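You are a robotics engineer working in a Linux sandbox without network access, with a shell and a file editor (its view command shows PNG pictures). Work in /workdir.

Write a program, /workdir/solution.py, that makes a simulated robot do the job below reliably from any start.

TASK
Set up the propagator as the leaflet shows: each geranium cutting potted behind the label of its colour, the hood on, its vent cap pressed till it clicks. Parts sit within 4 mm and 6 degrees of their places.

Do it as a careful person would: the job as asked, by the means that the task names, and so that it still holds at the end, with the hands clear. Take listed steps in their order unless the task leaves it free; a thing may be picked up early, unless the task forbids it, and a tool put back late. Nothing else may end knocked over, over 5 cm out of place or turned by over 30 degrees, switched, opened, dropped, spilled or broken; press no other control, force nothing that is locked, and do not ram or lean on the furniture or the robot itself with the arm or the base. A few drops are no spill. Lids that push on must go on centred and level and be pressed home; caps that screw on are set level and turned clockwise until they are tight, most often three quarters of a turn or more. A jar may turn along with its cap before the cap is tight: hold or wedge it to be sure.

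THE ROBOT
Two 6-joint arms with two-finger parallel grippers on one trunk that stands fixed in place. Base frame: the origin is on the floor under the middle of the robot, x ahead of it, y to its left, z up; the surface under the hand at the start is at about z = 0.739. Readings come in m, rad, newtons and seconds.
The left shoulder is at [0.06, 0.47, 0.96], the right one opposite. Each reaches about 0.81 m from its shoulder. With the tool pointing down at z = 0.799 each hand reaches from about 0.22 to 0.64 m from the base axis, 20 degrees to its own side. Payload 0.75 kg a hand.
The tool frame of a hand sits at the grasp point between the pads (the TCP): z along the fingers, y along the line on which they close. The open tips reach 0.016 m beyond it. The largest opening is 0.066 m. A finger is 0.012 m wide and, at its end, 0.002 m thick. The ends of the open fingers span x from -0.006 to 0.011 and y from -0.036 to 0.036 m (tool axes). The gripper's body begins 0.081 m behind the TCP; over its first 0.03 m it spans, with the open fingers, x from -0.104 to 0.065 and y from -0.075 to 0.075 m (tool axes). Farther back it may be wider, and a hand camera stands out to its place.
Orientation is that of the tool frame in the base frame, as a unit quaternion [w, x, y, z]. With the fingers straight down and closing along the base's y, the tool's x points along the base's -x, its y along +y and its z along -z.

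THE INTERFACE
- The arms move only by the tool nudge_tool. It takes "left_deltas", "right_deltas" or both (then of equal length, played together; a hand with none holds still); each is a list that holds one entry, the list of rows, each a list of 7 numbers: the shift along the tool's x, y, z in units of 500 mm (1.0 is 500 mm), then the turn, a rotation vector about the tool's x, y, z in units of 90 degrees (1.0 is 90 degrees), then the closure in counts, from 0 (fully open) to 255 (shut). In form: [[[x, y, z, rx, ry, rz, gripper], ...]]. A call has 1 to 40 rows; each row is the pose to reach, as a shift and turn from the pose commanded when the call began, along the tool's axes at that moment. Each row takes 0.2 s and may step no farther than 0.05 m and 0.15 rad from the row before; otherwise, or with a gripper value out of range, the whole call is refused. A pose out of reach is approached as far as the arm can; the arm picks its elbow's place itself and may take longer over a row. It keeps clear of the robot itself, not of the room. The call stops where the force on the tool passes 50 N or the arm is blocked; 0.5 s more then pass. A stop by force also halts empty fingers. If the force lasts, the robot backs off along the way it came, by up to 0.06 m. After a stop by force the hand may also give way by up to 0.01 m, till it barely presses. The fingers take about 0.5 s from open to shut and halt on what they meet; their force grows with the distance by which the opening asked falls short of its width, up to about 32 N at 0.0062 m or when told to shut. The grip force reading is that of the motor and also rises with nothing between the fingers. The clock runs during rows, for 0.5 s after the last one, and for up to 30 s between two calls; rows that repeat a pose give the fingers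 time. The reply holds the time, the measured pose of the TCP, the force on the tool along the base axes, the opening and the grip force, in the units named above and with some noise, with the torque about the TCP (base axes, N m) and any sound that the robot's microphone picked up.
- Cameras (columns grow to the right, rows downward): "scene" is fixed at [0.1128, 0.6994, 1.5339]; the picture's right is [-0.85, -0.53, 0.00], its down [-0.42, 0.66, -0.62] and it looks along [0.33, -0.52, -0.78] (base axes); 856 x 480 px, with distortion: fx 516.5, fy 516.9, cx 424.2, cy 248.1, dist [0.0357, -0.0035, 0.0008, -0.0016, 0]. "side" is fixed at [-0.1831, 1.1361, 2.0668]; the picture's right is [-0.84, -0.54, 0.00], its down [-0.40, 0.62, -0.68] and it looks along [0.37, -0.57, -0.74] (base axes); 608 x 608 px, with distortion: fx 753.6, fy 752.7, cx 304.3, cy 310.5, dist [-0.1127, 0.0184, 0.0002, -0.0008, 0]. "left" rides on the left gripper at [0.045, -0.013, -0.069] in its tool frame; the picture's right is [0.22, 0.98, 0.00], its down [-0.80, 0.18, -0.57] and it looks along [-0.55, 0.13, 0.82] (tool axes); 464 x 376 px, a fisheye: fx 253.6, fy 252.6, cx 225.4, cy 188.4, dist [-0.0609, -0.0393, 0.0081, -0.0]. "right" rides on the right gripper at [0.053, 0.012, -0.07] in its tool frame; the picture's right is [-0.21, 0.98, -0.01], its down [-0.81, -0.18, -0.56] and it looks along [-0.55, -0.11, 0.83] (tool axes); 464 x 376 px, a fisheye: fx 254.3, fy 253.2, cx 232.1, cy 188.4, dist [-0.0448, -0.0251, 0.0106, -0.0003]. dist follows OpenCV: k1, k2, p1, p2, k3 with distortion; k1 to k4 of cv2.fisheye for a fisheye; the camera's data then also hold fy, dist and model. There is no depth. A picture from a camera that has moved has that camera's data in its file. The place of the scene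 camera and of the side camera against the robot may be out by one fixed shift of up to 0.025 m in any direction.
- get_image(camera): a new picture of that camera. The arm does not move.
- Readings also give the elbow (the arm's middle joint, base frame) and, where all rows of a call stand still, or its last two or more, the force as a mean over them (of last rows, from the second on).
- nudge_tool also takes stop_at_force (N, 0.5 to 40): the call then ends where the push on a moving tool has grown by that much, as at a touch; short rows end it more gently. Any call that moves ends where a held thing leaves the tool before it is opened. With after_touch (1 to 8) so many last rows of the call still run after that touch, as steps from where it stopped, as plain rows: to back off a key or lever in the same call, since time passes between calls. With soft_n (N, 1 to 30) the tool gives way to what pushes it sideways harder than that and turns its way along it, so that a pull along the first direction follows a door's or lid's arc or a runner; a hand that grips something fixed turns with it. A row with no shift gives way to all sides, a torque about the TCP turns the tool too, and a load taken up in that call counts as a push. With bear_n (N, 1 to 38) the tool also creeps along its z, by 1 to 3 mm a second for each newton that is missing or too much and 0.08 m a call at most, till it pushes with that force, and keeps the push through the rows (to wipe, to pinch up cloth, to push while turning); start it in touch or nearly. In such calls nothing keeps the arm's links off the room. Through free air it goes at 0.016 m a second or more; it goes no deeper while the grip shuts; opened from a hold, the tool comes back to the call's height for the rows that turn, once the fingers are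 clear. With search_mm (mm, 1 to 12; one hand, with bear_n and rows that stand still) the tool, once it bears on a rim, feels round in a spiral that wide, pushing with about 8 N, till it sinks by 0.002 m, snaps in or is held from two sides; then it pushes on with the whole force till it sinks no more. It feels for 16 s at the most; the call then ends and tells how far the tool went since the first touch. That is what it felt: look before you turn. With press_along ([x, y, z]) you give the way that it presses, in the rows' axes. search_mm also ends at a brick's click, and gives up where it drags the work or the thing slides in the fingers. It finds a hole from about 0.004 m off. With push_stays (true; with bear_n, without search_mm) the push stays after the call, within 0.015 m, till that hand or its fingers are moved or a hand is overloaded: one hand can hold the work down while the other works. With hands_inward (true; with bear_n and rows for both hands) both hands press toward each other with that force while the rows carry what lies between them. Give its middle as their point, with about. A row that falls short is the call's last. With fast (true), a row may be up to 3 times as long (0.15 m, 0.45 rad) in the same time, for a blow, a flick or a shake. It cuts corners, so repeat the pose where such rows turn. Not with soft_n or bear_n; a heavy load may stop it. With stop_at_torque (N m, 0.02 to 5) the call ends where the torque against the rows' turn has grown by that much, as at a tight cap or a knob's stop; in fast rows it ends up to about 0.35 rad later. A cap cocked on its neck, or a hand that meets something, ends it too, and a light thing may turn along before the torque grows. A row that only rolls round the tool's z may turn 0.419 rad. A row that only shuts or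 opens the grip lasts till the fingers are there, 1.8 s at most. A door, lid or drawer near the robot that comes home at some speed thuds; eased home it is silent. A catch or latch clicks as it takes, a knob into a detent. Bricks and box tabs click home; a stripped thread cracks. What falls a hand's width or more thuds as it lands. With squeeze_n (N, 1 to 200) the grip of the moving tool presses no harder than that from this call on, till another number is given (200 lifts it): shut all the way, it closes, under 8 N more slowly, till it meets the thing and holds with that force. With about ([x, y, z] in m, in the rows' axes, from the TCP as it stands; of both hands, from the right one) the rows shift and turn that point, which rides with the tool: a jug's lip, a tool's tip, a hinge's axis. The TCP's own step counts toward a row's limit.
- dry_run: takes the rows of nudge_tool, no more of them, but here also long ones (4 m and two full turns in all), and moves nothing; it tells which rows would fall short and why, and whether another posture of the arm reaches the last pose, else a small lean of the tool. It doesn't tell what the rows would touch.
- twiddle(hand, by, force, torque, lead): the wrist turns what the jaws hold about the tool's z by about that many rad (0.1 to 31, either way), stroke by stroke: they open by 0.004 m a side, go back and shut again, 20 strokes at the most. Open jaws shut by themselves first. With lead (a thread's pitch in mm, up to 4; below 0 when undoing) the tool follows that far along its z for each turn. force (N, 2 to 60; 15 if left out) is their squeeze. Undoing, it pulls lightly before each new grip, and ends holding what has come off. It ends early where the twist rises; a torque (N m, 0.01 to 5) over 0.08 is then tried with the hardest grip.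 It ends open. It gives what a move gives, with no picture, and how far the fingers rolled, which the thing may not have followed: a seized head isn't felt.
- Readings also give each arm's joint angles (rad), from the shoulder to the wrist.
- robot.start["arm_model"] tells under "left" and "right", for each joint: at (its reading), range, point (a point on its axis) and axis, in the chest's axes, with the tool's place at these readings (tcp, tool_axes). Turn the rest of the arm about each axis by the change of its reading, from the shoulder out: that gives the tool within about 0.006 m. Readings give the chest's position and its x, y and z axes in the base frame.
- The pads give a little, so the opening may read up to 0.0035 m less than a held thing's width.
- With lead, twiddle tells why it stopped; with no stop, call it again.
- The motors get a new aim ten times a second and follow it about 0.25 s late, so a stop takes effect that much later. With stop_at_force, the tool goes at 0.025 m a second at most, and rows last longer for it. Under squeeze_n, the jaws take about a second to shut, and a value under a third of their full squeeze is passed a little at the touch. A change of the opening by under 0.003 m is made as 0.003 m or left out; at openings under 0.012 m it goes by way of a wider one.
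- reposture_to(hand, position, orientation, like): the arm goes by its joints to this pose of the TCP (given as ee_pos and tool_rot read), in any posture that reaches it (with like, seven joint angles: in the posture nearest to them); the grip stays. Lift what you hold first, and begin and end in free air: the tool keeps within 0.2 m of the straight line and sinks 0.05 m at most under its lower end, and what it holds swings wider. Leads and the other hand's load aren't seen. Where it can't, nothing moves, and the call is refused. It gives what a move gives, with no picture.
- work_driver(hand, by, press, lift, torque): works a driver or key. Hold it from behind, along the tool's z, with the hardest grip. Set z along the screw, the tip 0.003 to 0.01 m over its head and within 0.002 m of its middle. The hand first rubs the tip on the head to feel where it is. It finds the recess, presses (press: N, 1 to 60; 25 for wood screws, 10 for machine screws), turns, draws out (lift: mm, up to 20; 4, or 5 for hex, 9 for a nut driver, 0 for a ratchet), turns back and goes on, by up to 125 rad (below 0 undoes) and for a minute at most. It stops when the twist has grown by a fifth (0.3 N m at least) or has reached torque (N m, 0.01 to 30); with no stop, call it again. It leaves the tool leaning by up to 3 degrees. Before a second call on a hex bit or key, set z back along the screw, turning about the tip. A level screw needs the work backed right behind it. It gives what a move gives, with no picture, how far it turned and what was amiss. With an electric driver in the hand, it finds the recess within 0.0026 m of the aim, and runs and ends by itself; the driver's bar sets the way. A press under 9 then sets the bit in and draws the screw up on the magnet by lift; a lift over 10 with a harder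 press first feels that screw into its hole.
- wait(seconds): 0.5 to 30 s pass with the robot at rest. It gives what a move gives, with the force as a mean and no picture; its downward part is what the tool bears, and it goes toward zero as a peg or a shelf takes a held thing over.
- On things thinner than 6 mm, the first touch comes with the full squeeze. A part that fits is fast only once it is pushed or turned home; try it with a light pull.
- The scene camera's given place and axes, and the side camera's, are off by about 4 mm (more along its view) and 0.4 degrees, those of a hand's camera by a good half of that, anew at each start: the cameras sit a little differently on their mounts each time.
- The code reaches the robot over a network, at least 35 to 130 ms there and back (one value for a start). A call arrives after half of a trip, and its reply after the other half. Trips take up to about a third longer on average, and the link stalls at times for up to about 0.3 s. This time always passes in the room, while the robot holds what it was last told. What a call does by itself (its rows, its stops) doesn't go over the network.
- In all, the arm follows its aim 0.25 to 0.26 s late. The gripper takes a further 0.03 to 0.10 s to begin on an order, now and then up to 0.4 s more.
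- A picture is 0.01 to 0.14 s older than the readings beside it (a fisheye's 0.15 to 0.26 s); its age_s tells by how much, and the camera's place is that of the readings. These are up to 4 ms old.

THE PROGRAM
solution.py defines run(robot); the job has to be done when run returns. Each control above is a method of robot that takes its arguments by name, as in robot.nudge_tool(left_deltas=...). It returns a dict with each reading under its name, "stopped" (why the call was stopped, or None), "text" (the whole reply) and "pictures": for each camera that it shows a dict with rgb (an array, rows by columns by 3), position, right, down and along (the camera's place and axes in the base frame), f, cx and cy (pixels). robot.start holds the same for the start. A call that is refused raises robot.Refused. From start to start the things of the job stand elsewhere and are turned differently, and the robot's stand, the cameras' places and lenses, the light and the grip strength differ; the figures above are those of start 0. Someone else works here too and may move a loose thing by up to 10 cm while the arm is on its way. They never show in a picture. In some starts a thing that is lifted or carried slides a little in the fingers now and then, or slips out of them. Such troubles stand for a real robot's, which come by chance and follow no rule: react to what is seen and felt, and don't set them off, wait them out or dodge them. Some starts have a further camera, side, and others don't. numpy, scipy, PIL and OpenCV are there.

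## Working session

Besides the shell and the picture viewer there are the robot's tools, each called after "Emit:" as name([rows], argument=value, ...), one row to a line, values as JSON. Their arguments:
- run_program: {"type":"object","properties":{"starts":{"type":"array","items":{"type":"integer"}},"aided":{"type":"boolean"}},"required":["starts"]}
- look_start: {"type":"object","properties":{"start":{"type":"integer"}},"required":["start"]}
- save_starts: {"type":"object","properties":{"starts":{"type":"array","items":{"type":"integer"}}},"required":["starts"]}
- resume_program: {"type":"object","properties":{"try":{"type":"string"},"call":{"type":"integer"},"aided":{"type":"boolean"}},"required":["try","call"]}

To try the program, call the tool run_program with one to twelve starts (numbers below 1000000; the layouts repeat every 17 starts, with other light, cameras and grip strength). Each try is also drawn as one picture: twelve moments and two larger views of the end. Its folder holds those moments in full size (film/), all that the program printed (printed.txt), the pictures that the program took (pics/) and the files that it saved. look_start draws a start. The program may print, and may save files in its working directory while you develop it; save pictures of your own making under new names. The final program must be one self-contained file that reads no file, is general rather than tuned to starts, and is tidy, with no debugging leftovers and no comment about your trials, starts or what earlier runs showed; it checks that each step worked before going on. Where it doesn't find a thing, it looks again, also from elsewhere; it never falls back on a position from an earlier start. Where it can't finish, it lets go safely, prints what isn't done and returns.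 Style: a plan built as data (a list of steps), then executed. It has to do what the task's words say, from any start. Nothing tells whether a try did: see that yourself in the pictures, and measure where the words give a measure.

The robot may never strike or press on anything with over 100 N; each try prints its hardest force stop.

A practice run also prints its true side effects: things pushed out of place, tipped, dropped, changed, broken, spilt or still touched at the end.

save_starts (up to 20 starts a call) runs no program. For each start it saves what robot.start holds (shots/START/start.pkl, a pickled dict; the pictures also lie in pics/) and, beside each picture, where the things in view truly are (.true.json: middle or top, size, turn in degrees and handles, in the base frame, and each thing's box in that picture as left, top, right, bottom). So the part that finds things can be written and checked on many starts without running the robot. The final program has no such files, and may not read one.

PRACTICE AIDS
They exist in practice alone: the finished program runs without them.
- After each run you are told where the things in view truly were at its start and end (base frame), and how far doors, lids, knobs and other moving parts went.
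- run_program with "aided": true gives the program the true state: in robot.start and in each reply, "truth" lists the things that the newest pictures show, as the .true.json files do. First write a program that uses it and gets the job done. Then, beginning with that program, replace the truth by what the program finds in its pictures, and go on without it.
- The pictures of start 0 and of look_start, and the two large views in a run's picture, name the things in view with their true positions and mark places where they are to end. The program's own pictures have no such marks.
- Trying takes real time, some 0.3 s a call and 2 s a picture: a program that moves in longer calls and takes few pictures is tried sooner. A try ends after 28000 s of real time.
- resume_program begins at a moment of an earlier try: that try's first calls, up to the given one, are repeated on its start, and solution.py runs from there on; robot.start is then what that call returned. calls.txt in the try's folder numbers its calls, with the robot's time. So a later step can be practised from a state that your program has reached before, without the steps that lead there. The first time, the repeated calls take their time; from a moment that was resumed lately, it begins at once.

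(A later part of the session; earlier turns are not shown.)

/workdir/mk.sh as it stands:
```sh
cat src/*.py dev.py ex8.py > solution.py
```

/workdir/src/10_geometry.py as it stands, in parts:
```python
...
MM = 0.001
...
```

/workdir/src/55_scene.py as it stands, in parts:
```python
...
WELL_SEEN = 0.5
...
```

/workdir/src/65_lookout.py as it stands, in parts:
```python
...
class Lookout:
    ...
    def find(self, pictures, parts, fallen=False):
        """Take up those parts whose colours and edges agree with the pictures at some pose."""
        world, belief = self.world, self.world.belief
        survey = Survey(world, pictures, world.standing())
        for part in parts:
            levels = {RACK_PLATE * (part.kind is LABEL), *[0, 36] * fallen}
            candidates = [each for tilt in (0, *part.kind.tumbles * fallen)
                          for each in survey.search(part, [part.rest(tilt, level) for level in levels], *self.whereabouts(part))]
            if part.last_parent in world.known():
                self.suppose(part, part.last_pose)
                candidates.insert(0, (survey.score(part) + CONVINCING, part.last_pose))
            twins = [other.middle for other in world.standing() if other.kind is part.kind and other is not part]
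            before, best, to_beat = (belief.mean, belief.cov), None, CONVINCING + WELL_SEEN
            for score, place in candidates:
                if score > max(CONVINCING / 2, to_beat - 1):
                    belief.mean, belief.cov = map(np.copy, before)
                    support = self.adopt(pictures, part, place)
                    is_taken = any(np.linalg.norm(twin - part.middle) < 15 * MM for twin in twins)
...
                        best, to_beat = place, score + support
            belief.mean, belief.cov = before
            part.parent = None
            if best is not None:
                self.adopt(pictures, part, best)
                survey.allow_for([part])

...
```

```bash
cd /workdir && cat src/50_arm.py; cat sm.py t16.py ex8.py
```

```text
# ---------------------------------------------------------------- the arms

UPPER_ARM, FOREARM, HAND = np.array([0.05955, 0, 0.3]), 0.3, 0.1997
JOINT_RANGE = np.array([[-3.0, -1.0, 0.36, -2.9, 0.2, -3.0], [3.0, 1.21, 2.9, 2.9, 2.17, 3.0]])
FINGERTIP = np.array([4.1, 0, 15.85]) * MM
WIDEST = 66 * MM
ROW_TIME, TURN_RATE = 0.2, 0.65
BRISK, STEADY, GENTLE, CREEP = 0.2, 0.07, 0.025, 0.005
CLICK = re.compile("heard:.*(click|snap)")

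FINGERS = {side: finger_shape(side) for side in (-1, 1)}
HAND_SHAPE = Shape(0, [box("hand", (-35, 40), (-75, 75), (-150, -81)), box("hand", (-106, -30), (-30, 30), (-150, -81)),
                    box("hand", (30, 68), (-32, 32), (-115, -62)), box("hand", (-35, 35), (-45, 45), (-235, -150))])
LINK_SHAPES = (Shape(0, [box("hand", (-30, 85), (-55, 55), (-60, 335))]), Shape(0, [box("hand", (-30, 30), (-50, 50), (0, 310))]))


def links_of(joints):
    """Poses of upper arm, forearm and tool, seen from the shoulder."""
    upper = turn(Z * joints[0]) @ turn(Y * joints[1])
    fore = upper @ pose(UPPER_ARM, rotation(Y * joints[2]))
    wrist = fore @ pose(Z * FOREARM, rotation(Z * joints[3]) @ rotation(Y * joints[4]))
    return upper, fore, wrist @ pose(Z * HAND, rotation(Z * joints[5]))


def joints_of(tool):
    """Joint angles, elbow up, for a tool pose seen from the shoulder. Out of reach, the arm is stretched."""
    wrist = tool[:3, 3] - tool[:3, 2] * HAND
    upper, crook = np.linalg.norm(UPPER_ARM), math.atan2(UPPER_ARM[0], UPPER_ARM[2])
    bend = math.acos(np.clip((wrist @ wrist - upper ** 2 - FOREARM ** 2) / (2 * upper * FOREARM), -1, 1))
    swing = math.atan2(wrist[1], wrist[0])
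    lift = (math.atan2(math.hypot(*wrist[:2]), wrist[2]) - crook
            - math.atan2(FOREARM * math.sin(bend), upper + FOREARM * math.cos(bend)))
    rest = (rotation(Z * swing) @ rotation(Y * (lift + bend + crook))).T @ tool[:3, :3]
    return np.array([swing, lift, bend + crook, math.atan2(rest[1, 2], rest[0, 2]), lean(rest),
                     math.atan2(rest[2, 1], -rest[2, 0])])


def hand_pose(fingertip, yaw, pitch=0.0):
    """The tool with its fingertips at a point: pointing down, tilted by pitch toward the direction yaw."""
    return pose(fingertip, rotation(Z * yaw) @ rotation(Y * (math.pi - pitch))) @ pose(-FINGERTIP)


def in_mm(frame):
    return frame @ np.diag([MM, MM, MM, 1])


def hand_parts(tool, gap):
    return [(HAND_SHAPE, in_mm(tool))] + [(FINGERS[side], in_mm(tool @ pose(Y * side * gap / 2))) for side in FINGERS]


class Trouble(Exception):
    """A step went wrong in a way that calls for a fresh look."""


class Arm:
    """Moves a hand to true poses: it allows for the believed calibration and for the lag of its soft joints."""

    def __init__(self, world, robot, side):
        self.world, self.robot, self.side = world, robot, side
        self.belief = belief = world.belief
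        start = robot.start
        self.outward = 1 if side == "left" else -1
        self.shoulder = pose(np.add(start["chest position"], start["arm_model"][side]["point"][1]))
        self.stand = belief.add(spread([6, 6, 1], 0.2))
        self.offsets = belief.add(np.array([0.8, 0.5, 0.5, 3, 2.5, 3.5]) * DEG)
        self.jitter = belief.add(np.zeros(6))
        self.mount = belief.add(spread([1.8, 1.8, 3], 0.25))
        self.closure, self.held, self.clicked = 0, None, False
        self._read(start)
        self._lose_command()
        self.lag = np.zeros((2, 6))
        self.direction = np.zeros(6)
        self.aim = self.joints

        self.lens = inverse(self.command) @ Picture(side, start["pictures"][side]).told
        self.tool = Frame(belief, np.r_[self.stand, self.offsets, self.jitter], lambda state: self._links(state, self.joints)[2])
        self.fingers = [Thing(world, f"{side} finger", FINGERS[way], scaled=False) for way in FINGERS]
        for finger, way in zip(self.fingers, FINGERS):
            jaw = Frame(belief, self.tool.index, lambda state, way=way: self.tool.at(state) @ pose(Y * way * self.gap / 2))
            finger.put(jaw, np.eye(4), spread([0, 0.1, 0], 0))

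    def _read(self, reply):
        mirror = np.array([-1, 1, 1, -1, 1, -1]) if self.side == "left" else 1
        self.joints = np.delete(reply[f"{self.side}_joint angles"], 2) * mirror
        self.gap = reply[f"{self.side}_finger_gap"]
        self.force = np.array(reply[f"{self.side}_ft_force"])
        self.forget_jitter()
        return reply

    def forget_jitter(self):
        self.belief.reset(self.jitter, np.full(6, 0.0008))

    def _links(self, state, joints):
        shoulder = self.shoulder @ twist(state[self.stand])
        return [shoulder @ link for link in links_of(joints + state[self.offsets] + state[self.jitter])]

    def camera(self):
        joints = self.joints
        return Frame(self.belief, np.r_[self.tool.index, self.mount],
                     lambda state: self._links(state, joints)[2] @ self.lens @ twist(state[self.mount]))

    def screens(self, camera):
        """The arm's parts that can hide things from a camera."""
        *links, tool = self._links(self.belief.mean, self.joints)
        parts = [*zip(LINK_SHAPES, map(in_mm, links)), *hand_parts(tool, self.gap)]
        return parts[-2:] if camera == self.side else parts

    def joints_for(self, tool):
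        state = self.belief.mean
        return joints_of(inverse(self.shoulder @ twist(state[self.stand])) @ tool) - state[self.offsets]

    def leeway(self, tool):
        """How far, in rad, the joints stay from their limits at this pose: negative where it is out of reach."""
        joints = self.joints_for(tool)
        return min((joints - JOINT_RANGE[0]).min(), (JOINT_RANGE[1] - joints).min())

    def drawn_in(self, tool):
        """The pose, brought toward the shoulder as far as the arm's length requires."""
        inward = pose(unit((self.shoulder[:3, 3] - tool[:3, 3]) * [1, 1, 0]) * 3 * MM)
        for _ in range(100):
            joints = self.joints_for(tool)
            if joints[2] > JOINT_RANGE[0, 2] and joints[1] < JOINT_RANGE[1, 1]:
                break
            tool = inward @ tool
        return tool

    def _command_for(self, joints):
        """The pose to ask for so that the joints, which sag and rub, come to rest at these angles."""
        self.direction = np.clip(self.direction + (joints - self.aim) / 0.0015, -1, 1)
        self.aim = joints
        reach = np.linalg.norm(moved(links_of(joints)[1], Z * FOREARM)[:2])
        sag = np.array([0, -4 - 45 * reach, -7, 0, 0, 0]) / 1000
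        friction = np.array([2.5, 6 + 23 * reach, 4, 2, 2, 2.5]) / 1000
        learnt = self.lag.mean(0) + self.direction * (self.lag[1] - self.lag[0]) / 2
        asked = joints + sag + friction * self.direction + learnt
        return self.shoulder @ links_of(np.clip(asked, JOINT_RANGE[0] - 0.03, JOINT_RANGE[1] + 0.01))[2]

    def _learn(self):
        miss = np.clip(self.aim - self.joints, -0.03, 0.03)
        shares = np.full((2, 6), 0.75)
        shares[int(self.direction[1] < 0), 1] = 0.2
        self.lag = np.clip(self.lag + shares * miss, -0.06, 0.06)
        self.aim = self.aim - 0.75 * miss
        self.command_known &= bool(np.abs(self.lag).max() < 0.045)

    def send(self, commands, closing=0, **options):
        """Play commanded poses, one a row, while the fingers close by so many counts a row."""
        poses = subdivided([self.command, *commands], 0.049, 0.148)
        for first in range(0, len(poses), 20):
            steps = [inverse(self.command) @ each for each in poses[first:first + 20]]
            rows = []
            for step in steps:
                self.closure = min(255, self.closure + closing)
                rows.append([*(step[:3, 3] / 0.5).tolist(), *(rotation_vector(step) / (90 * DEG)).tolist(), self.closure])
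            reply = self._read(self.robot.nudge_tool(**{f"{self.side}_deltas": [rows]}, **options))
            self.command = poses[first + len(steps) - 1]
            self.clicked |= bool(CLICK.search(reply["text"]))
            self.command_known &= "out of reach" not in reply["text"]
            if reply["stopped"]:
                self._lose_command()
                break
        return reply

    def _lose_command(self):
        self.command, self.command_known = self.shoulder @ links_of(self.joints)[2], False

    def _paced(self, path, speed):
        """Joint angles one row apart along a path, easing in and out, and slow where shoulder or elbow have far to go."""
        path = [self.drawn_in(tool) for tool in path[:1] + subdivided(path, 0.015, 0.1)]
        joints = np.array([self.joints_for(tool) for tool in path])
        steps = np.c_[list(map(gap_between, path, path[1:])), abs(np.diff(joints[:, 1:3], axis=0))]
        rates = speed, min(TURN_RATE, 20 * speed), 1.5 * speed + 0.03, 3 * speed + 0.06
        clock = np.cumsum([0, *(steps / rates).max(1) + 1e-6])
        strides = np.ones(math.ceil(clock[-1] / ROW_TIME) + 1)
        strides[[0, -1]] = 0.6, 0.4
        places = np.interp(np.cumsum(strides) / strides.sum() * clock[-1], clock, np.arange(len(path))) - 1e-9
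        return [self.joints_for(blend(path[int(place)], path[int(place) + 1], place % 1)) for place in places]

    def follow(self, path, speed=STEADY, touching=False):
        """Move the tool along true poses. In free air, what it falls short by is allowed for from then on."""
        commands = [self._command_for(joints) for joints in self._paced([self.tool.pose, *path], speed)]
        reply = self.send(commands + commands[-1:])
        if reply["stopped"]:
            raise Trouble(f"the {self.side} arm was stopped: {reply['stopped']}")
        if not touching:
            self._learn()

    def travel(self, goal):
        """Rise above everything on the table, swing over and come down to the goal."""
        if self.held or not self.command_known:
            self.follow([self._aloft(self.tool.pose)])
        if not self.command_known:
            self._renew_command()
        self.follow([*map(self._aloft, self._swing(self.tool.pose, goal)), goal], self.held.kind.pace if self.held else BRISK)

    def _swing(self, start, goal):
        """Poses that carry the wrist round the shoulder and turn the hand the way that its last joint allows."""
        ends = [moved(tool, -Z * HAND) - self.shoulder[:3, 3] for tool in (start, goal)]
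        polar = np.array([[math.atan2(y, x), math.hypot(x, y), z] for x, y, z in ends])
        change = self.joints_for(goal) - self.joints_for(start)
        axes = goal[:3, :3] @ start[:3, :3].T
        rough = change[0] - change[5]
        yaw = rough + wrapped(math.atan2(axes[1, 0] - axes[0, 1], axes[0, 0] + axes[1, 1]) - rough)
        tilt = rotation_vector(rotation(-Z * yaw) @ axes)
        for share in np.linspace(0, 1, 13):
            angle, radius, height = polar[0] + share * (polar[1] - polar[0])
            wrist = self.shoulder[:3, 3] + [radius * math.cos(angle), radius * math.sin(angle), height]
            yield pose(wrist, rotation(Z * yaw * share) @ rotation(tilt * share) @ start[:3, :3]) @ pose(Z * HAND)

    def _aloft(self, tool):
        parts = hand_parts(tool, self.gap)
        if self.held:
            parts.append((self.held.shape, tool @ inverse(self.tool.pose) @ self.held.model))
        lowest = min(moved(model, shape.corners)[:, 2].min() for shape, model in parts)
        return raised(tool, max(0.0, self.world.ceiling() + 0.01 * bool(self.held) - lowest))

    def _renew_command(self):
        """After a stop the commanded pose is unknown: set it afresh, where the hand is."""
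        x, y, z, w = Rotation.from_matrix(self.command[:3, :3]).as_quat().tolist()
        self.lag[:] = 0
        self._read(self.robot.reposture_to(hand=self.side, position=self.command[:3, 3].tolist(), orientation=[w, x, y, z]))
        self.command_known = True

    def view(self, point, swerve=0.0, pitch=0.0, distance=0.3):
        """A tool pose from which the hand's camera faces a point. swerve turns it from the shoulder's line of sight."""
        x, y, _ = point - self.shoulder[:3, 3]
        return self.facing(point, hand_pose((0, 0, 0), math.atan2(y, x) + swerve, pitch), distance)

    def facing(self, point, tool, distance):
        """The tool pose shifted so that the hand's camera faces a point from that far."""
        return self.drawn_in(self._aloft(pose(point - moved(tool @ self.lens, Z * distance)) @ tool))

    def park(self):
        spot = self.shoulder[:3, 3] + [0.25, 0.2 * self.outward, 0.04]
        goal = hand_pose(spot, 30 * DEG * self.outward)
        if self.held:
            goal[:3, :3] = rotation(Z * (0.6 * self.outward - self.joints[0])) @ self.tool.pose[:3, :3]
            goal[:2, 3] += goal[:2, 2] * HAND / 2
        if gap_between(self.tool.pose, goal)[0] > 0.06:
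            self.travel(goal)

    def open_to(self, gap):
        closure = round(255 * max(0.0, 1 - gap / WIDEST))
        if closure != self.closure:
            self.closure = closure
            self.send([self.command])

    def let_go(self, gap):
        """Open the fingers and draw them back. Should they catch inside a rim, they are first lifted out of it."""
        held_gap = self.gap
        self.open_to(gap)
        if self.gap < gap - 5 * MM:
            self.open_to(held_gap + 3 * MM)
            self.follow([raised(self.tool.pose, 0.01)], GENTLE)
            self.open_to(gap)
        self.follow([raised(self.tool.pose @ pose(-Z * 0.04), 0.04)])
        self.open_to(WIDEST)

    def shut(self, squeeze):
        self.send([self.command] * ((255 - self.closure) // 15 + 3), closing=15, squeeze_n=squeeze)

    def press_down(self, forces):
        """Push on what lies under the fingertips, harder and harder until it clicks, and ease off again."""
        start = moved(self.tool.pose, FINGERTIP)

        def recentred(rise):
            drift = (moved(self.tool.pose, FINGERTIP) - start) * [1, 1, 0]
            return [pose((Z * rise - drift) * share) @ self.command for share in (0.25, 0.5, 0.75, 1)]

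        for force in forces:
            commands = recentred(0)
            self.send(commands + commands[-1:] * 8, bear_n=force, press_along=(-self.tool.pose[2, :3]).tolist())
            if self.clicked:
                break
        for _ in range(15):
            if moved(self.tool.pose, FINGERTIP)[2] < start[2] + 0.015:
                self.send(recentred(0.012))
        self._lose_command()


import sys,re,glob
for d in sorted(sum((glob.glob(f'/workdir/runs/{a}*') for a in sys.argv[1:]),[])):
    o=[]
    for l in open(d+'/log.txt'):
        w=re.sub(r' +',' ',l.strip()).replace('[ ','[').split(' ',2)
        if len(w)<3: continue
        n,_,t=w
        if t.startswith('FIND'):
            m=re.search(r' (-?\d\.\d\d)\+(\d\.\d\d)',t); e=re.search(r'err\[(.*?)\]',t); e=max(abs(float(x)) for x in e.group(1).split()) if e else 0
            if 'NONE' in t or e>14 or float(m[1])+float(m[2])<.9 or int(n)>40: o.append(f'{n}:{re.split(" err| of",t)[0]} e{e:.0f}')
        elif t.startswith('INSERT') and 'False' in t: o.append(f'{n}:ins-'+''.join(x[:2] for x in t[7:t.index('False')].split()))
        elif t.startswith('SEAT') and 'False' in t: o.append(f'{n}:{t[:t.index("err")-1] if "err" in t else t}')
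        elif t.startswith('ROUTE') and 'array' in t: o.append(f'{n}:relay-'+''.join(x[:2] for x in re.split(r' \d',t[6:])[0].split()))
        elif t.startswith('SLIDE') and max(map(int,re.findall(r'\d+',t)[:3]))>8: o.append(f'{n}:'+t)
        elif t.startswith(('PRINT','TEXT')) : o.append(f'{n}:'+t.split(' ',1)[1].replace('nudge_tool ','').replace('is not where it was','GONE')[:70])
        elif 'Error' in l: o.append(l.strip()[:150])
    p=[]
    for x in o:
        if not p or x!=p[-1]: p.append(x)
    p=re.sub(r'\d+:seat [a-z ]+: the ([a-z ]+) GONE \| (\d+):FIND [a-z ]+ 0.[6-9].\+[01]\.[089]. e[0-9]\b',r'\2:moved \1',' | '.join(p)); p=re.sub(r'(\d+:(ins-\w+))( \| \d+:\2)+',lambda m:m[1]+'x%d'%(m[0].count('|')+1),p).split(' | ')
    print('##',d.split('/')[-1],' | '.join(p[:12]+p[12:][-1:]))
# replay the first survey of runs offline
from t14 import *
import re
def replay(run):
    r=Run(run); _,N=survey_pics(r); n=len(_); snaps=r.d['snaps']; w=World(r); L=Lookout(w); pics=[]; o=[]; info={}
    for k in range(1,n+1):
        cam,a,b=snaps[k]; f=r.files[k-1]; j=json.load(open(f[:-4]+'.json')); j['rgb']=cv2.imread(f)[:,:,::-1].copy()
        for s,arm in w.arms.items(): arm.joints,arm.gap=a['arms'][s]['joints'],a['arms'][s]['gap']; arm.forget_jitter()
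        pics.append(w.situate(Picture(cam,j))); L.register(pics[-1])
        if cam in w.arms and (k==n or snaps[k+1][0]!=cam): w.fit(pics[-1],w.arms[cam].fingers)
    search,adopt=Survey.search,L.adopt; S=[]
    def s2(*a): x=search(*a); S.extend(x); return x
    def a2(p,part,place): x=adopt(p,part,place); info.setdefault(part.name,[]).append(([sc for sc,T in S if T is place][0],x)); return x
    Survey.search,L.adopt=s2,a2; L.find(pics,[p for p in w.parts.values() if not p.parent]); Survey.search=search
    off=w.parts['base'].middle-N['base']['centre']
    for k,p in w.parts.items():
        short=''.join(x[:2] for x in k.split())
        if not p.parent: o.append(short.upper()+'=NONE'+str(np.round(info.get(k,[]),2).tolist())); continue
        e=min(np.linalg.norm(p.middle-off-t['centre']) for q,t in N.items() if q==k or q[-3:]==k[-3:]=='pot')/MM if k in N else 0
        if k in info and (sum(info[k][-1])<1.25 or info[k][-1][1]<.7) or e>6: o.append(short+(':%.0f+%.0f'%tuple(np.array(info[k][-1])*100) if k in info else '')+('(%.0f)'%(100*sorted(map(sum,info[k][:-1]))[-2]) if len(info.get(k,[]))>2 else '')+(' ERR%.0f'%e)*int(e>6))
    print(run,*o,flush=True); return w,pics
if __name__=='__main__':
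    for a in sys.argv[1:]:
        for d in sorted(glob.glob(f'runs/{a}*')): os.path.exists(d+'/dev.pkl') and replay(os.path.basename(d))
import resource; print(resource.getrusage(0).ru_maxrss//1000,"MB")
def run(robot): dev_run(robot, _run)
```

```bash
cd /workdir && cat ed.py && python - <<'E'
import re
p='src/65_lookout.py'; s=open(p).read()
s=s.replace("""                    is_taken = any(np.linalg.norm(twin - part.middle) < 15 * MM for twin in twins)
                    if score + support > to_beat and (support > WELL_SEEN or place is part.last_pose) and not is_taken:
""","""                    is_taken = any(np.linalg.norm(twin - part.middle) < 15 * MM for twin in twins)
                    is_seen = support > min(WELL_SEEN, part.kind.visibility) or place is part.last_pose
                    if score + support > to_beat and is_seen and not is_taken:
""")
open(p,'w').write(s)
E
python t16.py 017_start33 017_start27; sh mk.sh; cat dev.py
```

```text
def sub(f,*pairs):
    f='/workdir/'+f; s=open(f).read()
    for a,b in zip(pairs[::2],pairs[1::2]):
        assert s.count(a)==1,(f,s.count(a),a[:70]); s=s.replace(a,b)
    open(f,'w').write(s)
def between(f,a,b,new):
    f='/workdir/'+f; s=open(f).read(); i=s.index(a); j=s.index(b,i+1) if b else len(s); open(f,'w').write(s[:i]+new+s[j:])
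017_start33 ho:48+77(113) whla:70+49(119)
017_start27 ho:32+70(98) ra:62+65(125) whla:45+57(86)
547 MB

# ================= development harness (not part of the final program)
import pickle, time, os, traceback
np.set_printoptions(precision=1, suppress=True, linewidth=220)
_LOG = open("log.txt", "w", buffering=1)
class Rec:
    def __init__(s, robot):
        s.r, s.start, s.Refused, s.n, s.pics, s.t, s.truth, s.calls = robot, robot.start, robot.Refused, 0, 0, 0.0, robot.start.get("truth"), []
    def __getattr__(s, name):
        def call(**kw):
            s.n += 1
            r = getattr(s.r, name)(**kw)
            s.t = r.get("t", s.t)
            if name == "get_image": s.pics += 1; s.truth = (r.get("truth") or []) + [t for t in s.truth or [] if "clay" in t["name"] and not any(np.linalg.norm(np.subtract(u["centre"], t["centre"])) < .03 for u in r.get("truth") or []) or t["name"] not in [u["name"] for u in r.get("truth") or []]]
            else:
                x = [l for l in r.get("text", "").split("\n") if l and not l.startswith(("left_", "right_", "chest", "t:", "truth", "stops so far", "left joints", "right joints"))]
                if x: log("   TEXT", name, " | ".join(x)[:400])
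            s.calls.append((name, kw, {k: v for k, v in r.items() if k != "pictures"}))
            return r
        return call
REC = None
_print = print
def log(*a): _print("%3d %5.1f" % (REC.n, REC.t), *a, file=_LOG)
def six(T): return np.r_[T[:3, 3] / MM, rotation_vector(T) / DEG]
def wdiff(a, b): return np.r_[(a[:3, 3] - b[:3, 3]) / MM, rotation_vector(a[:3, :3] @ b[:3, :3].T) / DEG]
def true_of(part, m=None):
    w = part.name.split()
    c = [t for t in REC.truth or [] if t["name"].endswith(w[-1]) and (len(w) == 1 or w[1] == "pot" or t["name"].startswith(w[0]))]
    return min(c, key=lambda t: np.linalg.norm(t["centre"] - (part.middle if m is None else m))) if c else None
def terr(part):
    t = true_of(part) if isinstance(part, Part) and part.parent else None
    if not t: return ""
    return "err%s yaw%.0f tilt %.0f/%s" % ((part.middle - t["centre"]) / MM, 0 if part.kind.turns == ROUND else wrapped(heading(part.pose) / DEG - t["yaw"], 180), lean(part.pose) / DEG, t.get("tilt"))
def snapshot(w):
    return dict(mean=w.belief.mean.copy(), cov=w.belief.cov.copy(),
                parts={k: (None if p.parent is None else "table" if p.parent is w.table else getattr(p.parent, "name", None) or [s for s, a in w.arms.items() if a.tool is p.parent][0], p.local.copy()) for k, p in w.parts.items()},
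                arms={s: dict(held=a.held and a.held.name, **{k: np.copy(v) if isinstance(v, np.ndarray) else v for k, v in vars(a).items() if isinstance(v, (np.ndarray, float, int, bool))}) for s, a in w.arms.items()})
def restore(w, s):
    k = len(w.belief.mean) - len(s["mean"]); w.belief.mean, w.belief.cov = np.pad(s["mean"], (0, k)), np.pad(np.array(s["cov"], float), (0, k))
    for k, (par, local) in s["parts"].items():
        w.parts[k].parent = None if par is None else w.table if par == "table" else w.arms[par].tool if par in w.arms else w.parts[par]; w.parts[k].local = local
    for side, d in s["arms"].items():
        vars(w.arms[side]).update(d); w.arms[side].held = d["held"] and w.parts[d["held"]]
SNAPS = {}
def wrap(cls, name):
    def deco(f):
        old = getattr(cls, name)
        setattr(cls, name, lambda self, *a, **k: f(old, self, *a, **k))
    return deco
@wrap(World, "picture")
def _(old, w, camera):
    p = old(w, camera); s = snapshot(w); s["cov"] = s["cov"].astype(np.float32); SNAPS[REC.pics] = [camera, s, None]; return p
@wrap(World, "fit")
def _(old, w, picture, things, *a):
    t = time.process_time(); LAST[:] = [None]; sup = old(w, picture, things, *a); s = snapshot(w); del s["cov"]
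    if REC.pics in SNAPS: SNAPS[REC.pics][2] = s
    if not QUIET: log("look#%d" % REC.pics, picture.name[0], things[0].name if things else "", "n%d" % len(LAST[0] or ()), sup and "%.2f" % sup, *["%s:%.1f" % (t.name, v) for t, v in (LAST[0] or {}).items() if v < 0.5 and len(LAST[0]) > 1], terr(things[0]) if things else "")
    return sup
LAST = [None]
@wrap(Fit, "refine")
def _(old, f, *a):
    old(f, *a)
    if LAST[0] is None: LAST[0] = dict(f.support)
    return f
@wrap(Arm, "follow")
def _(old, a, path, *args, **k):
    try: return old(a, path, *args, **k)
    finally: log("  move", a.side[0], (moved(path[-1], FINGERTIP) - a.world.table.pose[:3, 3]) / MM, "miss", wdiff(a.tool.pose, path[-1]), "F", a.force)
@wrap(Arm, "shut")
def _(old, a, *args, **k):
    old(a, *args, **k); log("  shut gap %.1f" % (a.gap / MM))
@wrap(Survey, "search")
def _(old, s, part, rests, *a):
    found = old(s, part, rests, *a); SCORES[:] = found; return found
SCORES, QUIET = [], []
@wrap(Lookout, "adopt")
def _(old, k, pictures, part, place):
    QUIET.append(1); sup = old(k, pictures, part, place); QUIET.pop()
    ADOPT.setdefault(part.name, []).append("%.2f+%.2f" % (([sc for sc, T in SCORES if T is place] + [9])[0], sup)); return sup
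ADOPT = {}
@wrap(Lookout, "find")
def _(old, k, pictures, parts, *a, **kw):
    ADOPT.clear(); old(k, pictures, parts, *a, **kw)
    for p in parts: x = ADOPT.get(p.name, [""]); log("FIND", p.name, x[-1] if p.parent else "NONE", terr(p), "of", *x[:-1 if p.parent else 9])
@wrap(Lookout, "colour_score")
def _(old, k, pictures, part):
    x = old(k, pictures, part); log("COLOUR", part.name, "%.2f" % x); return x
@wrap(Lookout, "shows")
def _(old, k, picture, part):
    LAST[:] = [None]; x = old(k, picture, part); log("SHOWS", part.name, x, "%.2f" % LAST[0].get(part, -1)); return x
@wrap(Worker, "insert")
def _(old, k, *a):
    ok = old(k, *a); p = k.hold.arm.held; log("INSERT", p.name, ok, six(inverse(k.hold.seat.pose(k.world)) @ p.pose)[:3]); return ok
@wrap(Worker, "is_seated")
def _(old, k, p, seat):
    ok = old(k, p, seat)
    if p.parent is seat.parent and p.root().parent: log("SEAT", p.name, ok, six(inverse(seat.pose(k.world)) @ p.pose)[:3], "%.0f" % (lean(p.pose) / DEG), terr(p))
    return ok
@wrap(Arm, "press_down")
def _(old, a, f):
    PRESS[:] = [a.tool.pose]; old(a, f); PRESS.clear()
PRESS, GRIPPED = [], {}
@wrap(Thing, "put")
def _(old, p, parent, *a):
    if isinstance(p, Part) and p.parent and any(parent is x.tool for x in p.world.arms.values()):
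        t = true_of(p); GRIPPED[p.name] = (p.middle - t["centre"]) if t else 0
    old(p, parent, *a)
@wrap(Worker, "watch")
def _(old, k, *a):
    p = k.hold.arm.held; m = p.middle
    try: old(k, *a)
    finally:
        t = true_of(p, m)
        if t:
            d = (t["centre"] - m + GRIPPED.get(p.name, 0)) / MM
            if np.linalg.norm(d) > 3.5: log("SLIDE", p.name, d.round().astype(int), "tilt", t.get("tilt"), "left", p.parent and round(np.linalg.norm(t["centre"] - p.middle + GRIPPED.get(p.name, 0)) / MM))
@wrap(Arm, "send")
def _(old, a, *args, **k):
    x = old(a, *args, **k)
    if PRESS: log("BEAR", k.get("bear_n"), wdiff(a.tool.pose, PRESS[0])[:3], a.force)
    return x
_route, _carry, _run = choose_route, carry_out, run
def choose_route(w, p, *a):
    t = time.process_time(); h = _route(w, p, *a); log("ROUTE", p.name, "%.1f" % h.cost, h.arm and (h.arm.side, round(180 - lean(h.tool) / DEG), h.grip.drawback, h.seat.parent is w.table and h.seat.local[:3, 3] / MM), "%.0fs" % (time.process_time() - t)); return h
def carry_out(k, step):
    
    if str(step) not in CHECKS: checkpoint(k.world, str(step))
    CHECKS["tabletop"] = k.world.tabletop; return _carry(k, step)
def print(*a): log("PRINT", *a)
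def dev_run(robot, body):
    global REC
    REC = Rec(robot)
    try: body(REC)
    except Exception:
        log(traceback.format_exc()); _print(traceback.format_exc()[-200:])
    finally:
        pickle.dump(dict(start=START[0] if START else robot.start, snaps=SNAPS, calls=REC.calls, checks=CHECKS), open("dev.pkl", "wb"))
CHECKS, START = {}, []
def checkpoint(w, name):
    CHECKS[name] = snapshot(w); log("=== CHECKPOINT", name)
def resumed(run, name):
    d = pickle.load(open(f"/workdir/runs/{run}/dev.pkl", "rb")); REC.start = d["start"]; START.append(d["start"])
    w = World(REC); restore(w, d["checks"][name]); return w
XS = dict(zip(LEAFLET_ORDER, 68 * (np.arange(4) - 1.5)))
```

Emit:
run_program(starts=[20,23,27,33,30,31,26,28], aided=true)

```text
start 20: the program ran to its end; ended at 925 s after 490 calls; force stops 0; side effects: none; picture: runs/019_start20/film.png
truly, at the start (base frame, m): propagator base middle [0.501, 0.128, 0.769], turned -86.0 degrees; pot grid middle [0.356, 0.111, 0.75], turned -91.0 degrees; clay pot middle [0.33, 0.309, 0.772], turned -77.0 degrees; red geranium cutting middle [0.485, -0.154, 0.795], turned -123.0 degrees; red plant label middle [0.605, 0.401, 0.782], turned -133.0 degrees; clay pot middle [0.325, 0.464, 0.772], turned -55.0 degrees; white geranium cutting middle [0.424, -0.177, 0.795], turned -61.0 degrees; white plant label middle [0.535, 0.327, 0.782], turned 51.0 degrees; clay pot middle [0.459, 0.365, 0.772], turned -165.0 degrees; pink geranium cutting middle [0.434, -0.094, 0.795], turned -73.0 degrees; pink plant label middle [0.556, 0.372, 0.782], turned -123.0 degrees; clay pot middle [0.43, 0.452, 0.772], turned -85.0 degrees; purple geranium cutting middle [0.344, -0.085, 0.795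], turned -105.0 degrees; purple plant label middle [0.627, 0.437, 0.782], turned 62.0 degrees; clear hood middle [0.652, 0.111, 0.802], turned -86.0 degrees; vent cap middle [0.632, -0.142, 0.755], turned -84.0 degrees
truly, at the end (base frame, m): propagator base middle [0.499, 0.129, 0.769], turned -87.0 degrees; pot grid middle [0.498, 0.129, 0.778], turned -87.0 degrees; clay pot middle [0.513, 0.097, 0.779], turned -132.0 degrees; red geranium cutting middle [0.504, 0.231, 0.807], turned -179.0 degrees; red plant label middle [0.639, 0.382, 0.751], turned -122.0 degrees; clay pot middle [0.505, 0.228, 0.779], turned -5.0 degrees; white geranium cutting middle [0.51, 0.163, 0.807], turned 144.0 degrees; white plant label middle [0.459, 0.16, 0.784], turned -87.0 degrees; clay pot middle [0.509, 0.162, 0.779], turned 170.0 degrees; pink geranium cutting middle [0.513, 0.097, 0.807], turned 38.0 degrees; pink plant label middle [0.465, 0.094, 0.784], turned 93.0 degrees; clay pot middle [0.516, 0.031, 0.779], turned -21.0 degrees; purple geranium cutting middle [0.517, 0.031, 0.807], turned -66.0 degrees; purple plant label middle [0.468, 0.028, 0.784], turned -87.0 degrees; clear hood middle [0.652, 0.111, 0.802], turned -86.0 degrees; vent cap middle [0.632, -0.142, 0.755], turned -84.0 degrees

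start 23: the program ran to its end; ended at 873 s after 483 calls; force stops 0; side effects: none; picture: runs/019_start23/film.png
truly, at the start (base frame, m): propagator base middle [0.47, 0.286, 0.759], turned -75.0 degrees; pot grid middle [0.337, 0.275, 0.74], turned 102.0 degrees; clay pot middle [0.337, 0.467, 0.762], turned -82.0 degrees; red geranium cutting middle [0.473, 0.032, 0.786], turned -52.0 degrees; red plant label middle [0.551, 0.569, 0.772], turned 81.0 degrees; clay pot middle [0.301, 0.648, 0.762], turned -80.0 degrees; white geranium cutting middle [0.367, 0.056, 0.786], turned -60.0 degrees; white plant label middle [0.495, 0.483, 0.772], turned -113.0 degrees; clay pot middle [0.423, 0.485, 0.762], turned -82.0 degrees; pink geranium cutting middle [0.378, -0.063, 0.786], turned -99.0 degrees; pink plant label middle [0.535, 0.524, 0.772], turned -98.0 degrees; clay pot middle [0.409, 0.609, 0.762], turned -103.0 degrees; purple geranium cutting middle [0.43, -0.025, 0.786], turned 119.0 degrees; purple plant label middle [0.549, 0.623, 0.772], turned -106.0 degrees; clear hood middle [0.651, 0.224, 0.793], turned -75.0 degrees; vent cap middle [0.566, 0.036, 0.745], turned -113.0 degrees
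truly, at the end (base frame, m): propagator base middle [0.469, 0.284, 0.759], turned -76.0 degrees; pot grid middle [0.469, 0.284, 0.768], turned -75.0 degrees; clay pot middle [0.473, 0.32, 0.77], turned -94.0 degrees; red geranium cutting middle [0.457, 0.387, 0.798], turned 157.0 degrees; red plant label middle [0.408, 0.372, 0.775], turned -75.0 degrees; clay pot middle [0.49, 0.255, 0.77], turned -152.0 degrees; white geranium cutting middle [0.471, 0.32, 0.798], turned -59.0 degrees; white plant label middle [0.425, 0.307, 0.775], turned 104.0 degrees; clay pot middle [0.506, 0.19, 0.77], turned -82.0 degrees; pink geranium cutting middle [0.488, 0.256, 0.798], turned -8.0 degrees; pink plant label middle [0.442, 0.242, 0.775], turned 105.0 degrees; clay pot middle [0.455, 0.385, 0.77], turned -161.0 degrees; purple geranium cutting middle [0.505, 0.188, 0.798], turned -151.0 degrees; purple plant label middle [0.459, 0.178, 0.775], turned 105.0 degrees; clear hood middle [0.468, 0.285, 0.832], turned -75.0 degrees; vent cap middle [0.49, 0.199, 0.876], turned -157.0 degrees

start 27: the program ran to its end; ended at 907 s after 493 calls; force stops 6, the hardest at 50 N; side effects: cut hood is still touched; picture: runs/019_start27/film.png
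truly, at the start (base frame, m): propagator base middle [0.55, 0.129, 0.756], turned -97.0 degrees; pot grid middle [0.407, 0.144, 0.737], turned -92.0 degrees; clay pot middle [0.41, 0.352, 0.759], turned -81.0 degrees; red geranium cutting middle [0.5, -0.144, 0.782], turned -102.0 degrees; red plant label middle [0.589, 0.413, 0.768], turned 92.0 degrees; clay pot middle [0.392, 0.48, 0.759], turned -84.0 degrees; white geranium cutting middle [0.363, -0.103, 0.782], turned -72.0 degrees; white plant label middle [0.578, 0.355, 0.768], turned 101.0 degrees; clay pot middle [0.5, 0.374, 0.759], turned -87.0 degrees; pink geranium cutting middle [0.464, -0.091, 0.782], turned -57.0 degrees; pink plant label middle [0.585, 0.509, 0.768], turned 92.0 degrees; clay pot middle [0.515, 0.463, 0.759], turned -105.0 degrees; purple geranium cutting middle [0.417, -0.165, 0.782], turned -74.0 degrees; purple plant label middle [0.597, 0.468, 0.768], turned 94.0 degrees; clear hood middle [0.688, 0.081, 0.789], turned -96.0 degrees; vent cap middle [0.627, -0.131, 0.742], turned -46.0 degrees
truly, at the end (base frame, m): propagator base middle [0.467, 0.144, 0.756], turned -98.0 degrees; pot grid middle [0.468, 0.144, 0.764], turned -98.0 degrees; clay pot middle [0.466, 0.045, 0.766], turned -45.0 degrees; red geranium cutting middle [0.494, 0.24, 0.794], turned -126.0 degrees; red plant label middle [0.447, 0.246, 0.771], turned 82.0 degrees; clay pot middle [0.485, 0.174, 0.766], turned 58.0 degrees; white geranium cutting middle [0.484, 0.172, 0.794], turned 10.0 degrees; white plant label middle [0.438, 0.181, 0.771], turned 82.0 degrees; clay pot middle [0.476, 0.11, 0.766], turned 165.0 degrees; pink geranium cutting middle [0.476, 0.11, 0.794], turned 12.0 degrees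; pink plant label middle [0.428, 0.116, 0.771], turned -98.0 degrees; clay pot middle [0.495, 0.239, 0.766], turned -24.0 degrees; purple geranium cutting middle [0.469, 0.042, 0.794], turned -108.0 degrees; purple plant label middle [0.42, 0.051, 0.771], turned 82.0 degrees; clear hood middle [0.589, 0.163, 0.829], turned -98.0 degrees; vent cap middle [0.381, -0.004, 0.742], turned 13.0 degrees

start 33: the program ran to its end; ended at 825 s after 482 calls; force stops 0; side effects: none; picture: runs/019_start33/film.png
truly, at the start (base frame, m): propagator base middle [0.465, 0.279, 0.758], turned -87.0 degrees; pot grid middle [0.329, 0.276, 0.739], turned -91.0 degrees; clay pot middle [0.259, 0.513, 0.761], turned -116.0 degrees; red geranium cutting middle [0.447, 0.05, 0.785], turned -64.0 degrees; red plant label middle [0.587, 0.574, 0.771], turned -73.0 degrees; clay pot middle [0.306, 0.613, 0.761], turned -84.0 degrees; white geranium cutting middle [0.492, -0.059, 0.785], turned 46.0 degrees; white plant label middle [0.607, 0.665, 0.771], turned 96.0 degrees; clay pot middle [0.425, 0.513, 0.761], turned -88.0 degrees; pink geranium cutting middle [0.367, 0.084, 0.785], turned -124.0 degrees; pink plant label middle [0.58, 0.627, 0.771], turned -84.0 degrees; clay pot middle [0.451, 0.592, 0.761], turned -101.0 degrees; purple geranium cutting middle [0.332, -0.05, 0.785], turned -113.0 degrees; purple plant label middle [0.588, 0.525, 0.771], turned -99.0 degrees; clear hood middle [0.606, 0.293, 0.792], turned -86.0 degrees; vent cap middle [0.597, 0.077, 0.744], turned -53.0 degrees
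truly, at the end (base frame, m): propagator base middle [0.467, 0.276, 0.758], turned -88.0 degrees; pot grid middle [0.467, 0.276, 0.767], turned -88.0 degrees; clay pot middle [0.481, 0.243, 0.769], turned 167.0 degrees; red geranium cutting middle [0.474, 0.374, 0.797], turned -56.0 degrees; red plant label middle [0.427, 0.374, 0.774], turned -88.0 degrees; clay pot middle [0.475, 0.376, 0.769], turned -172.0 degrees; white geranium cutting middle [0.481, 0.31, 0.797], turned -177.0 degrees; white plant label middle [0.429, 0.307, 0.774], turned 92.0 degrees; clay pot middle [0.482, 0.176, 0.769], turned -174.0 degrees; pink geranium cutting middle [0.483, 0.243, 0.797], turned -101.0 degrees; pink plant label middle [0.432, 0.241, 0.774], turned 92.0 degrees; clay pot middle [0.478, 0.309, 0.769], turned -170.0 degrees; purple geranium cutting middle [0.482, 0.178, 0.797], turned 9.0 degrees; purple plant label middle [0.434, 0.174, 0.774], turned 92.0 degrees; clear hood middle [0.466, 0.277, 0.831], turned -88.0 degrees; vent cap middle [0.469, 0.189, 0.875], turned -35.0 degrees

start 30: the program ran to its end; ended at 1066 s after 594 calls; force stops 0; side effects: none; picture: runs/019_start30/film.png
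truly, at the start (base frame, m): propagator base middle [0.53, 0.135, 0.77], turned -87.0 degrees; pot grid middle [0.391, 0.117, 0.75], turned -83.0 degrees; clay pot middle [0.342, 0.332, 0.772], turned -90.0 degrees; red geranium cutting middle [0.423, -0.221, 0.796], turned -96.0 degrees; red plant label middle [0.586, 0.482, 0.782], turned 118.0 degrees; clay pot middle [0.325, 0.423, 0.772], turned -70.0 degrees; white geranium cutting middle [0.582, -0.089, 0.796], turned -103.0 degrees; white plant label middle [0.566, 0.45, 0.782], turned 104.0 degrees; clay pot middle [0.438, 0.348, 0.772], turned -87.0 degrees; pink geranium cutting middle [0.434, -0.091, 0.796], turned 150.0 degrees; pink plant label middle [0.605, 0.41, 0.782], turned 106.0 degrees; clay pot middle [0.516, 0.391, 0.772], turned -85.0 degrees; purple geranium cutting middle [0.519, -0.21, 0.796], turned -86.0 degrees; purple plant label middle [0.601, 0.361, 0.782], turned 112.0 degrees; clear hood middle [0.688, 0.1, 0.803], turned -95.0 degrees; vent cap middle [0.666, -0.158, 0.755], turned 43.0 degrees
truly, at the end (base frame, m): propagator base middle [0.527, 0.137, 0.77], turned -87.0 degrees; pot grid middle [0.528, 0.138, 0.778], turned -87.0 degrees; clay pot middle [0.545, 0.037, 0.78], turned -147.0 degrees; red geranium cutting middle [0.531, 0.24, 0.808], turned -87.0 degrees; red plant label middle [0.485, 0.237, 0.785], turned 93.0 degrees; clay pot middle [0.538, 0.172, 0.78], turned -50.0 degrees; white geranium cutting middle [0.537, 0.173, 0.808], turned -110.0 degrees; white plant label middle [0.488, 0.169, 0.785], turned 93.0 degrees; clay pot middle [0.541, 0.104, 0.78], turned 37.0 degrees; pink geranium cutting middle [0.544, 0.104, 0.808], turned -141.0 degrees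; pink plant label middle [0.492, 0.101, 0.785], turned 93.0 degrees; clay pot middle [0.534, 0.24, 0.78], turned -125.0 degrees; purple geranium cutting middle [0.547, 0.036, 0.808], turned -99.0 degrees; purple plant label middle [0.498, 0.034, 0.785], turned 93.0 degrees; clear hood middle [0.526, 0.138, 0.843], turned -87.0 degrees; vent cap middle [0.531, 0.048, 0.888], turned 106.0 degrees

start 31: the program ran to its end; ended at 888 s after 483 calls; force stops 0; side effects: none; picture: runs/019_start31/film.png
truly, at the start (base frame, m): propagator base middle [0.539, 0.075, 0.765], turned -95.0 degrees; pot grid middle [0.385, 0.098, 0.746], turned -97.0 degrees; clay pot middle [0.366, 0.317, 0.767], turned -80.0 degrees; red geranium cutting middle [0.498, -0.181, 0.791], turned -86.0 degrees; red plant label middle [0.621, 0.424, 0.777], turned -121.0 degrees; clay pot middle [0.422, 0.484, 0.767], turned -57.0 degrees; white geranium cutting middle [0.329, -0.115, 0.791], turned -112.0 degrees; white plant label middle [0.608, 0.365, 0.777], turned 74.0 degrees; clay pot middle [0.495, 0.292, 0.767], turned -91.0 degrees; pink geranium cutting middle [0.449, -0.115, 0.791], turned -119.0 degrees; pink plant label middle [0.559, 0.303, 0.777], turned -95.0 degrees; clay pot middle [0.517, 0.365, 0.767], turned -97.0 degrees; purple geranium cutting middle [0.379, -0.169, 0.791], turned -97.0 degrees; purple plant label middle [0.595, 0.337, 0.777], turned 77.0 degrees; clear hood middle [0.708, 0.061, 0.798], turned -100.0 degrees; vent cap middle [0.556, -0.212, 0.751], turned -136.0 degrees
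truly, at the end (base frame, m): propagator base middle [0.539, 0.075, 0.765], turned -95.0 degrees; pot grid middle [0.539, 0.075, 0.773], turned -96.0 degrees; clay pot middle [0.56, 0.174, 0.775], turned 79.0 degrees; red geranium cutting middle [0.558, 0.172, 0.803], turned -83.0 degrees; red plant label middle [0.512, 0.177, 0.78], turned 85.0 degrees; clay pot middle [0.547, 0.041, 0.775], turned -60.0 degrees; white geranium cutting middle [0.551, 0.109, 0.803], turned -42.0 degrees; white plant label middle [0.506, 0.112, 0.78], turned -95.0 degrees; clay pot middle [0.541, -0.025, 0.775], turned 173.0 degrees; pink geranium cutting middle [0.547, 0.039, 0.803], turned 161.0 degrees; pink plant label middle [0.498, 0.046, 0.78], turned -96.0 degrees; clay pot middle [0.553, 0.107, 0.775], turned -102.0 degrees; purple geranium cutting middle [0.538, -0.026, 0.803], turned 171.0 degrees; purple plant label middle [0.493, -0.021, 0.78], turned -96.0 degrees; clear hood middle [0.537, 0.074, 0.837], turned -95.0 degrees; vent cap middle [0.529, -0.014, 0.881], turned -96.0 degrees

start 26: the program ran to its end; ended at 900 s after 495 calls; force stops 0; side effects: none; picture: runs/019_start26/film.png
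truly, at the start (base frame, m): propagator base middle [0.507, 0.241, 0.755], turned 85.0 degrees; pot grid middle [0.345, 0.245, 0.736], turned -83.0 degrees; clay pot middle [0.319, 0.462, 0.757], turned -67.0 degrees; red geranium cutting middle [0.329, -0.041, 0.781], turned -112.0 degrees; red plant label middle [0.572, 0.559, 0.767], turned -100.0 degrees; clay pot middle [0.324, 0.543, 0.757], turned -119.0 degrees; white geranium cutting middle [0.517, -0.061, 0.781], turned -80.0 degrees; white plant label middle [0.584, 0.592, 0.767], turned 73.0 degrees; clay pot middle [0.41, 0.453, 0.757], turned -68.0 degrees; pink geranium cutting middle [0.373, 0.06, 0.781], turned -72.0 degrees; pink plant label middle [0.547, 0.467, 0.767], turned 67.0 degrees; clay pot middle [0.471, 0.561, 0.757], turned 5.0 degrees; purple geranium cutting middle [0.449, 0.035, 0.781], turned -86.0 degrees; purple plant label middle [0.579, 0.512, 0.767], turned -98.0 degrees; clear hood middle [0.666, 0.295, 0.788], turned -86.0 degrees; vent cap middle [0.576, -0.008, 0.741], turned -74.0 degrees
truly, at the end (base frame, m): propagator base middle [0.506, 0.241, 0.755], turned 85.0 degrees; pot grid middle [0.507, 0.241, 0.763], turned -95.0 degrees; clay pot middle [0.521, 0.273, 0.765], turned -28.0 degrees; red geranium cutting middle [0.53, 0.337, 0.793], turned 55.0 degrees; red plant label middle [0.48, 0.343, 0.77], turned -95.0 degrees; clay pot middle [0.515, 0.207, 0.765], turned 114.0 degrees; white geranium cutting middle [0.522, 0.27, 0.793], turned 87.0 degrees; white plant label middle [0.474, 0.277, 0.77], turned 85.0 degrees; clay pot middle [0.527, 0.339, 0.765], turned -115.0 degrees; pink geranium cutting middle [0.517, 0.206, 0.793], turned -117.0 degrees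; pink plant label middle [0.468, 0.212, 0.77], turned 85.0 degrees; clay pot middle [0.509, 0.141, 0.765], turned -28.0 degrees; purple geranium cutting middle [0.51, 0.139, 0.793], turned -107.0 degrees; purple plant label middle [0.462, 0.145, 0.77], turned 85.0 degrees; clear hood middle [0.505, 0.24, 0.827], turned -95.0 degrees; vent cap middle [0.497, 0.153, 0.871], turned -79.0 degrees

start 28: the program ran to its end; ended at 1117 s after 600 calls; force stops 0; side effects: none; picture: runs/019_start28/film.png
truly, at the start (base frame, m): propagator base middle [0.47, 0.264, 0.767], turned -93.0 degrees; pot grid middle [0.338, 0.278, 0.748], turned -93.0 degrees; clay pot middle [0.327, 0.462, 0.769], turned -95.0 degrees; red geranium cutting middle [0.345, 0.097, 0.792], turned -58.0 degrees; red plant label middle [0.536, 0.499, 0.778], turned 62.0 degrees; clay pot middle [0.379, 0.615, 0.769], turned -52.0 degrees; white geranium cutting middle [0.464, -0.004, 0.792], turned -7.0 degrees; white plant label middle [0.569, 0.632, 0.778], turned -110.0 degrees; clay pot middle [0.446, 0.476, 0.769], turned -101.0 degrees; pink geranium cutting middle [0.345, -0.073, 0.792], turned -54.0 degrees; pink plant label middle [0.536, 0.542, 0.778], turned -110.0 degrees; clay pot middle [0.437, 0.549, 0.769], turned -92.0 degrees; purple geranium cutting middle [0.494, 0.083, 0.792], turned -53.0 degrees; purple plant label middle [0.535, 0.585, 0.778], turned 74.0 degrees; clear hood middle [0.623, 0.299, 0.798], turned -89.0 degrees; vent cap middle [0.64, 0.121, 0.753], turned -86.0 degrees
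truly, at the end (base frame, m): propagator base middle [0.482, 0.252, 0.767], turned -90.0 degrees; pot grid middle [0.482, 0.253, 0.774], turned -90.0 degrees; clay pot middle [0.494, 0.349, 0.776], turned -48.0 degrees; red geranium cutting middle [0.492, 0.348, 0.803], turned -98.0 degrees; red plant label middle [0.448, 0.348, 0.781], turned -90.0 degrees; clay pot middle [0.493, 0.158, 0.776], turned -81.0 degrees; white geranium cutting middle [0.493, 0.283, 0.803], turned 97.0 degrees; white plant label middle [0.448, 0.284, 0.781], turned 90.0 degrees; clay pot middle [0.493, 0.222, 0.776], turned -11.0 degrees; pink geranium cutting middle [0.491, 0.222, 0.803], turned 65.0 degrees; pink plant label middle [0.448, 0.221, 0.781], turned 90.0 degrees; clay pot middle [0.493, 0.285, 0.776], turned -61.0 degrees; purple geranium cutting middle [0.495, 0.157, 0.803], turned -67.0 degrees; purple plant label middle [0.448, 0.158, 0.781], turned -90.0 degrees; clear hood middle [0.481, 0.253, 0.836], turned -90.0 degrees; vent cap middle [0.482, 0.169, 0.877], turned -102.0 degrees
```

```bash
cd /workdir; python sm.py 019
```

```text
## 019_start20 157:relay-recu | 206:relay-whcu | 364:ins-pilax2 | 433:moved red label | 433:seat red label: no hand can get at the red label | 444:FIND red label 1.00+0.91 e4 | 444:seat red label: no hand can get at the red label | 453:FIND red label 0.99+0.95 e4 | 453:seat red label: no hand can get at the red label | 462:FIND red label 0.97+0.94 e4 | 462:seat red label: no hand can get at the red label | 471:FIND red label 1.00+0.94 e4 | 490:Not done: seat red label, stage cap, inspect base, seat grid, seat pur
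## 019_start23 51:moved grid | 383:relay-ca | 473:heard: snap | 483:The propagator is set up.
## 019_start26 128:seat red pot: the red pot GONE | 137:FIND red pot 9.00+1.00 e5 | 177:SLIDE red cutting [9 -12 4] tilt 1 left 16 | 185:relay-whcu | 393:relay-ca | 485:heard: snap | 495:The propagator is set up.
## 019_start27 49:moved grid | 99:seat pink pot: the pink pot GONE | 108:FIND pink pot 9.00+0.95 e3 | 160:seat red pot: the red pot GONE | 169:FIND red pot 9.00+0.81 e3 | 192:relay-recu | 420:ins-rela | 435:relay-ca | 478:stopped in row 7 (left hand): the arm was blocked; the commanded pose  | 478:seat hood: the left arm was stopped: stopped in row 7 (left hand): the | 479:stopped in row 6 (left hand): the arm was blocked; the commanded pose  | 479:seat hood: the left arm was stopped: stopped in row 6 (left hand): the | 493:Not done: seat hood, seat cap, press cap
## 019_start28 111:seat white pot: the white pot GONE | 120:FIND white pot 9.00+1.00 e4 | 197:seat white cutting: the white cutting GONE | 209:FIND white cutting 9.00+1.00 e4 | 219:seat white cutting: the white cutting GONE | 231:FIND white cutting 9.00+1.00 e4 | 241:seat white cutting: the white cutting GONE | 253:FIND white cutting 9.00+1.00 e4 | 263:seat white cutting: the white cutting GONE | 275:FIND white cutting 9.00+1.00 e4 | 285:seat white cutting: the white cutting GONE | 297:FIND white cutting 9.00+1.00 e4 | 600:The propagator is set up.
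## 019_start30 108:seat white pot: the white pot GONE | 117:FIND white pot 9.00+0.97 e2 | 164:relay-recu | 211:relay-whcu | 241:seat white cutting: the white cutting GONE | 253:FIND white cutting 9.00+0.93 e3 | 261:seat white cutting: the white cutting GONE | 273:FIND white cutting 9.00+0.96 e3 | 368:ins-pula | 473:relay-ca | 532:seat cap: the cap GONE | 544:FIND cap 9.00+0.98 e1 | 594:The propagator is set up.
## 019_start31 150:relay-recu | 327:ins-pila | 472:heard: snap | 483:The propagator is set up.
## 019_start33 267:ins-pula | 336:ins-whla | 372:ins-rela | 387:relay-ca | 473:heard: snap | 482:The propagator is set up.
```

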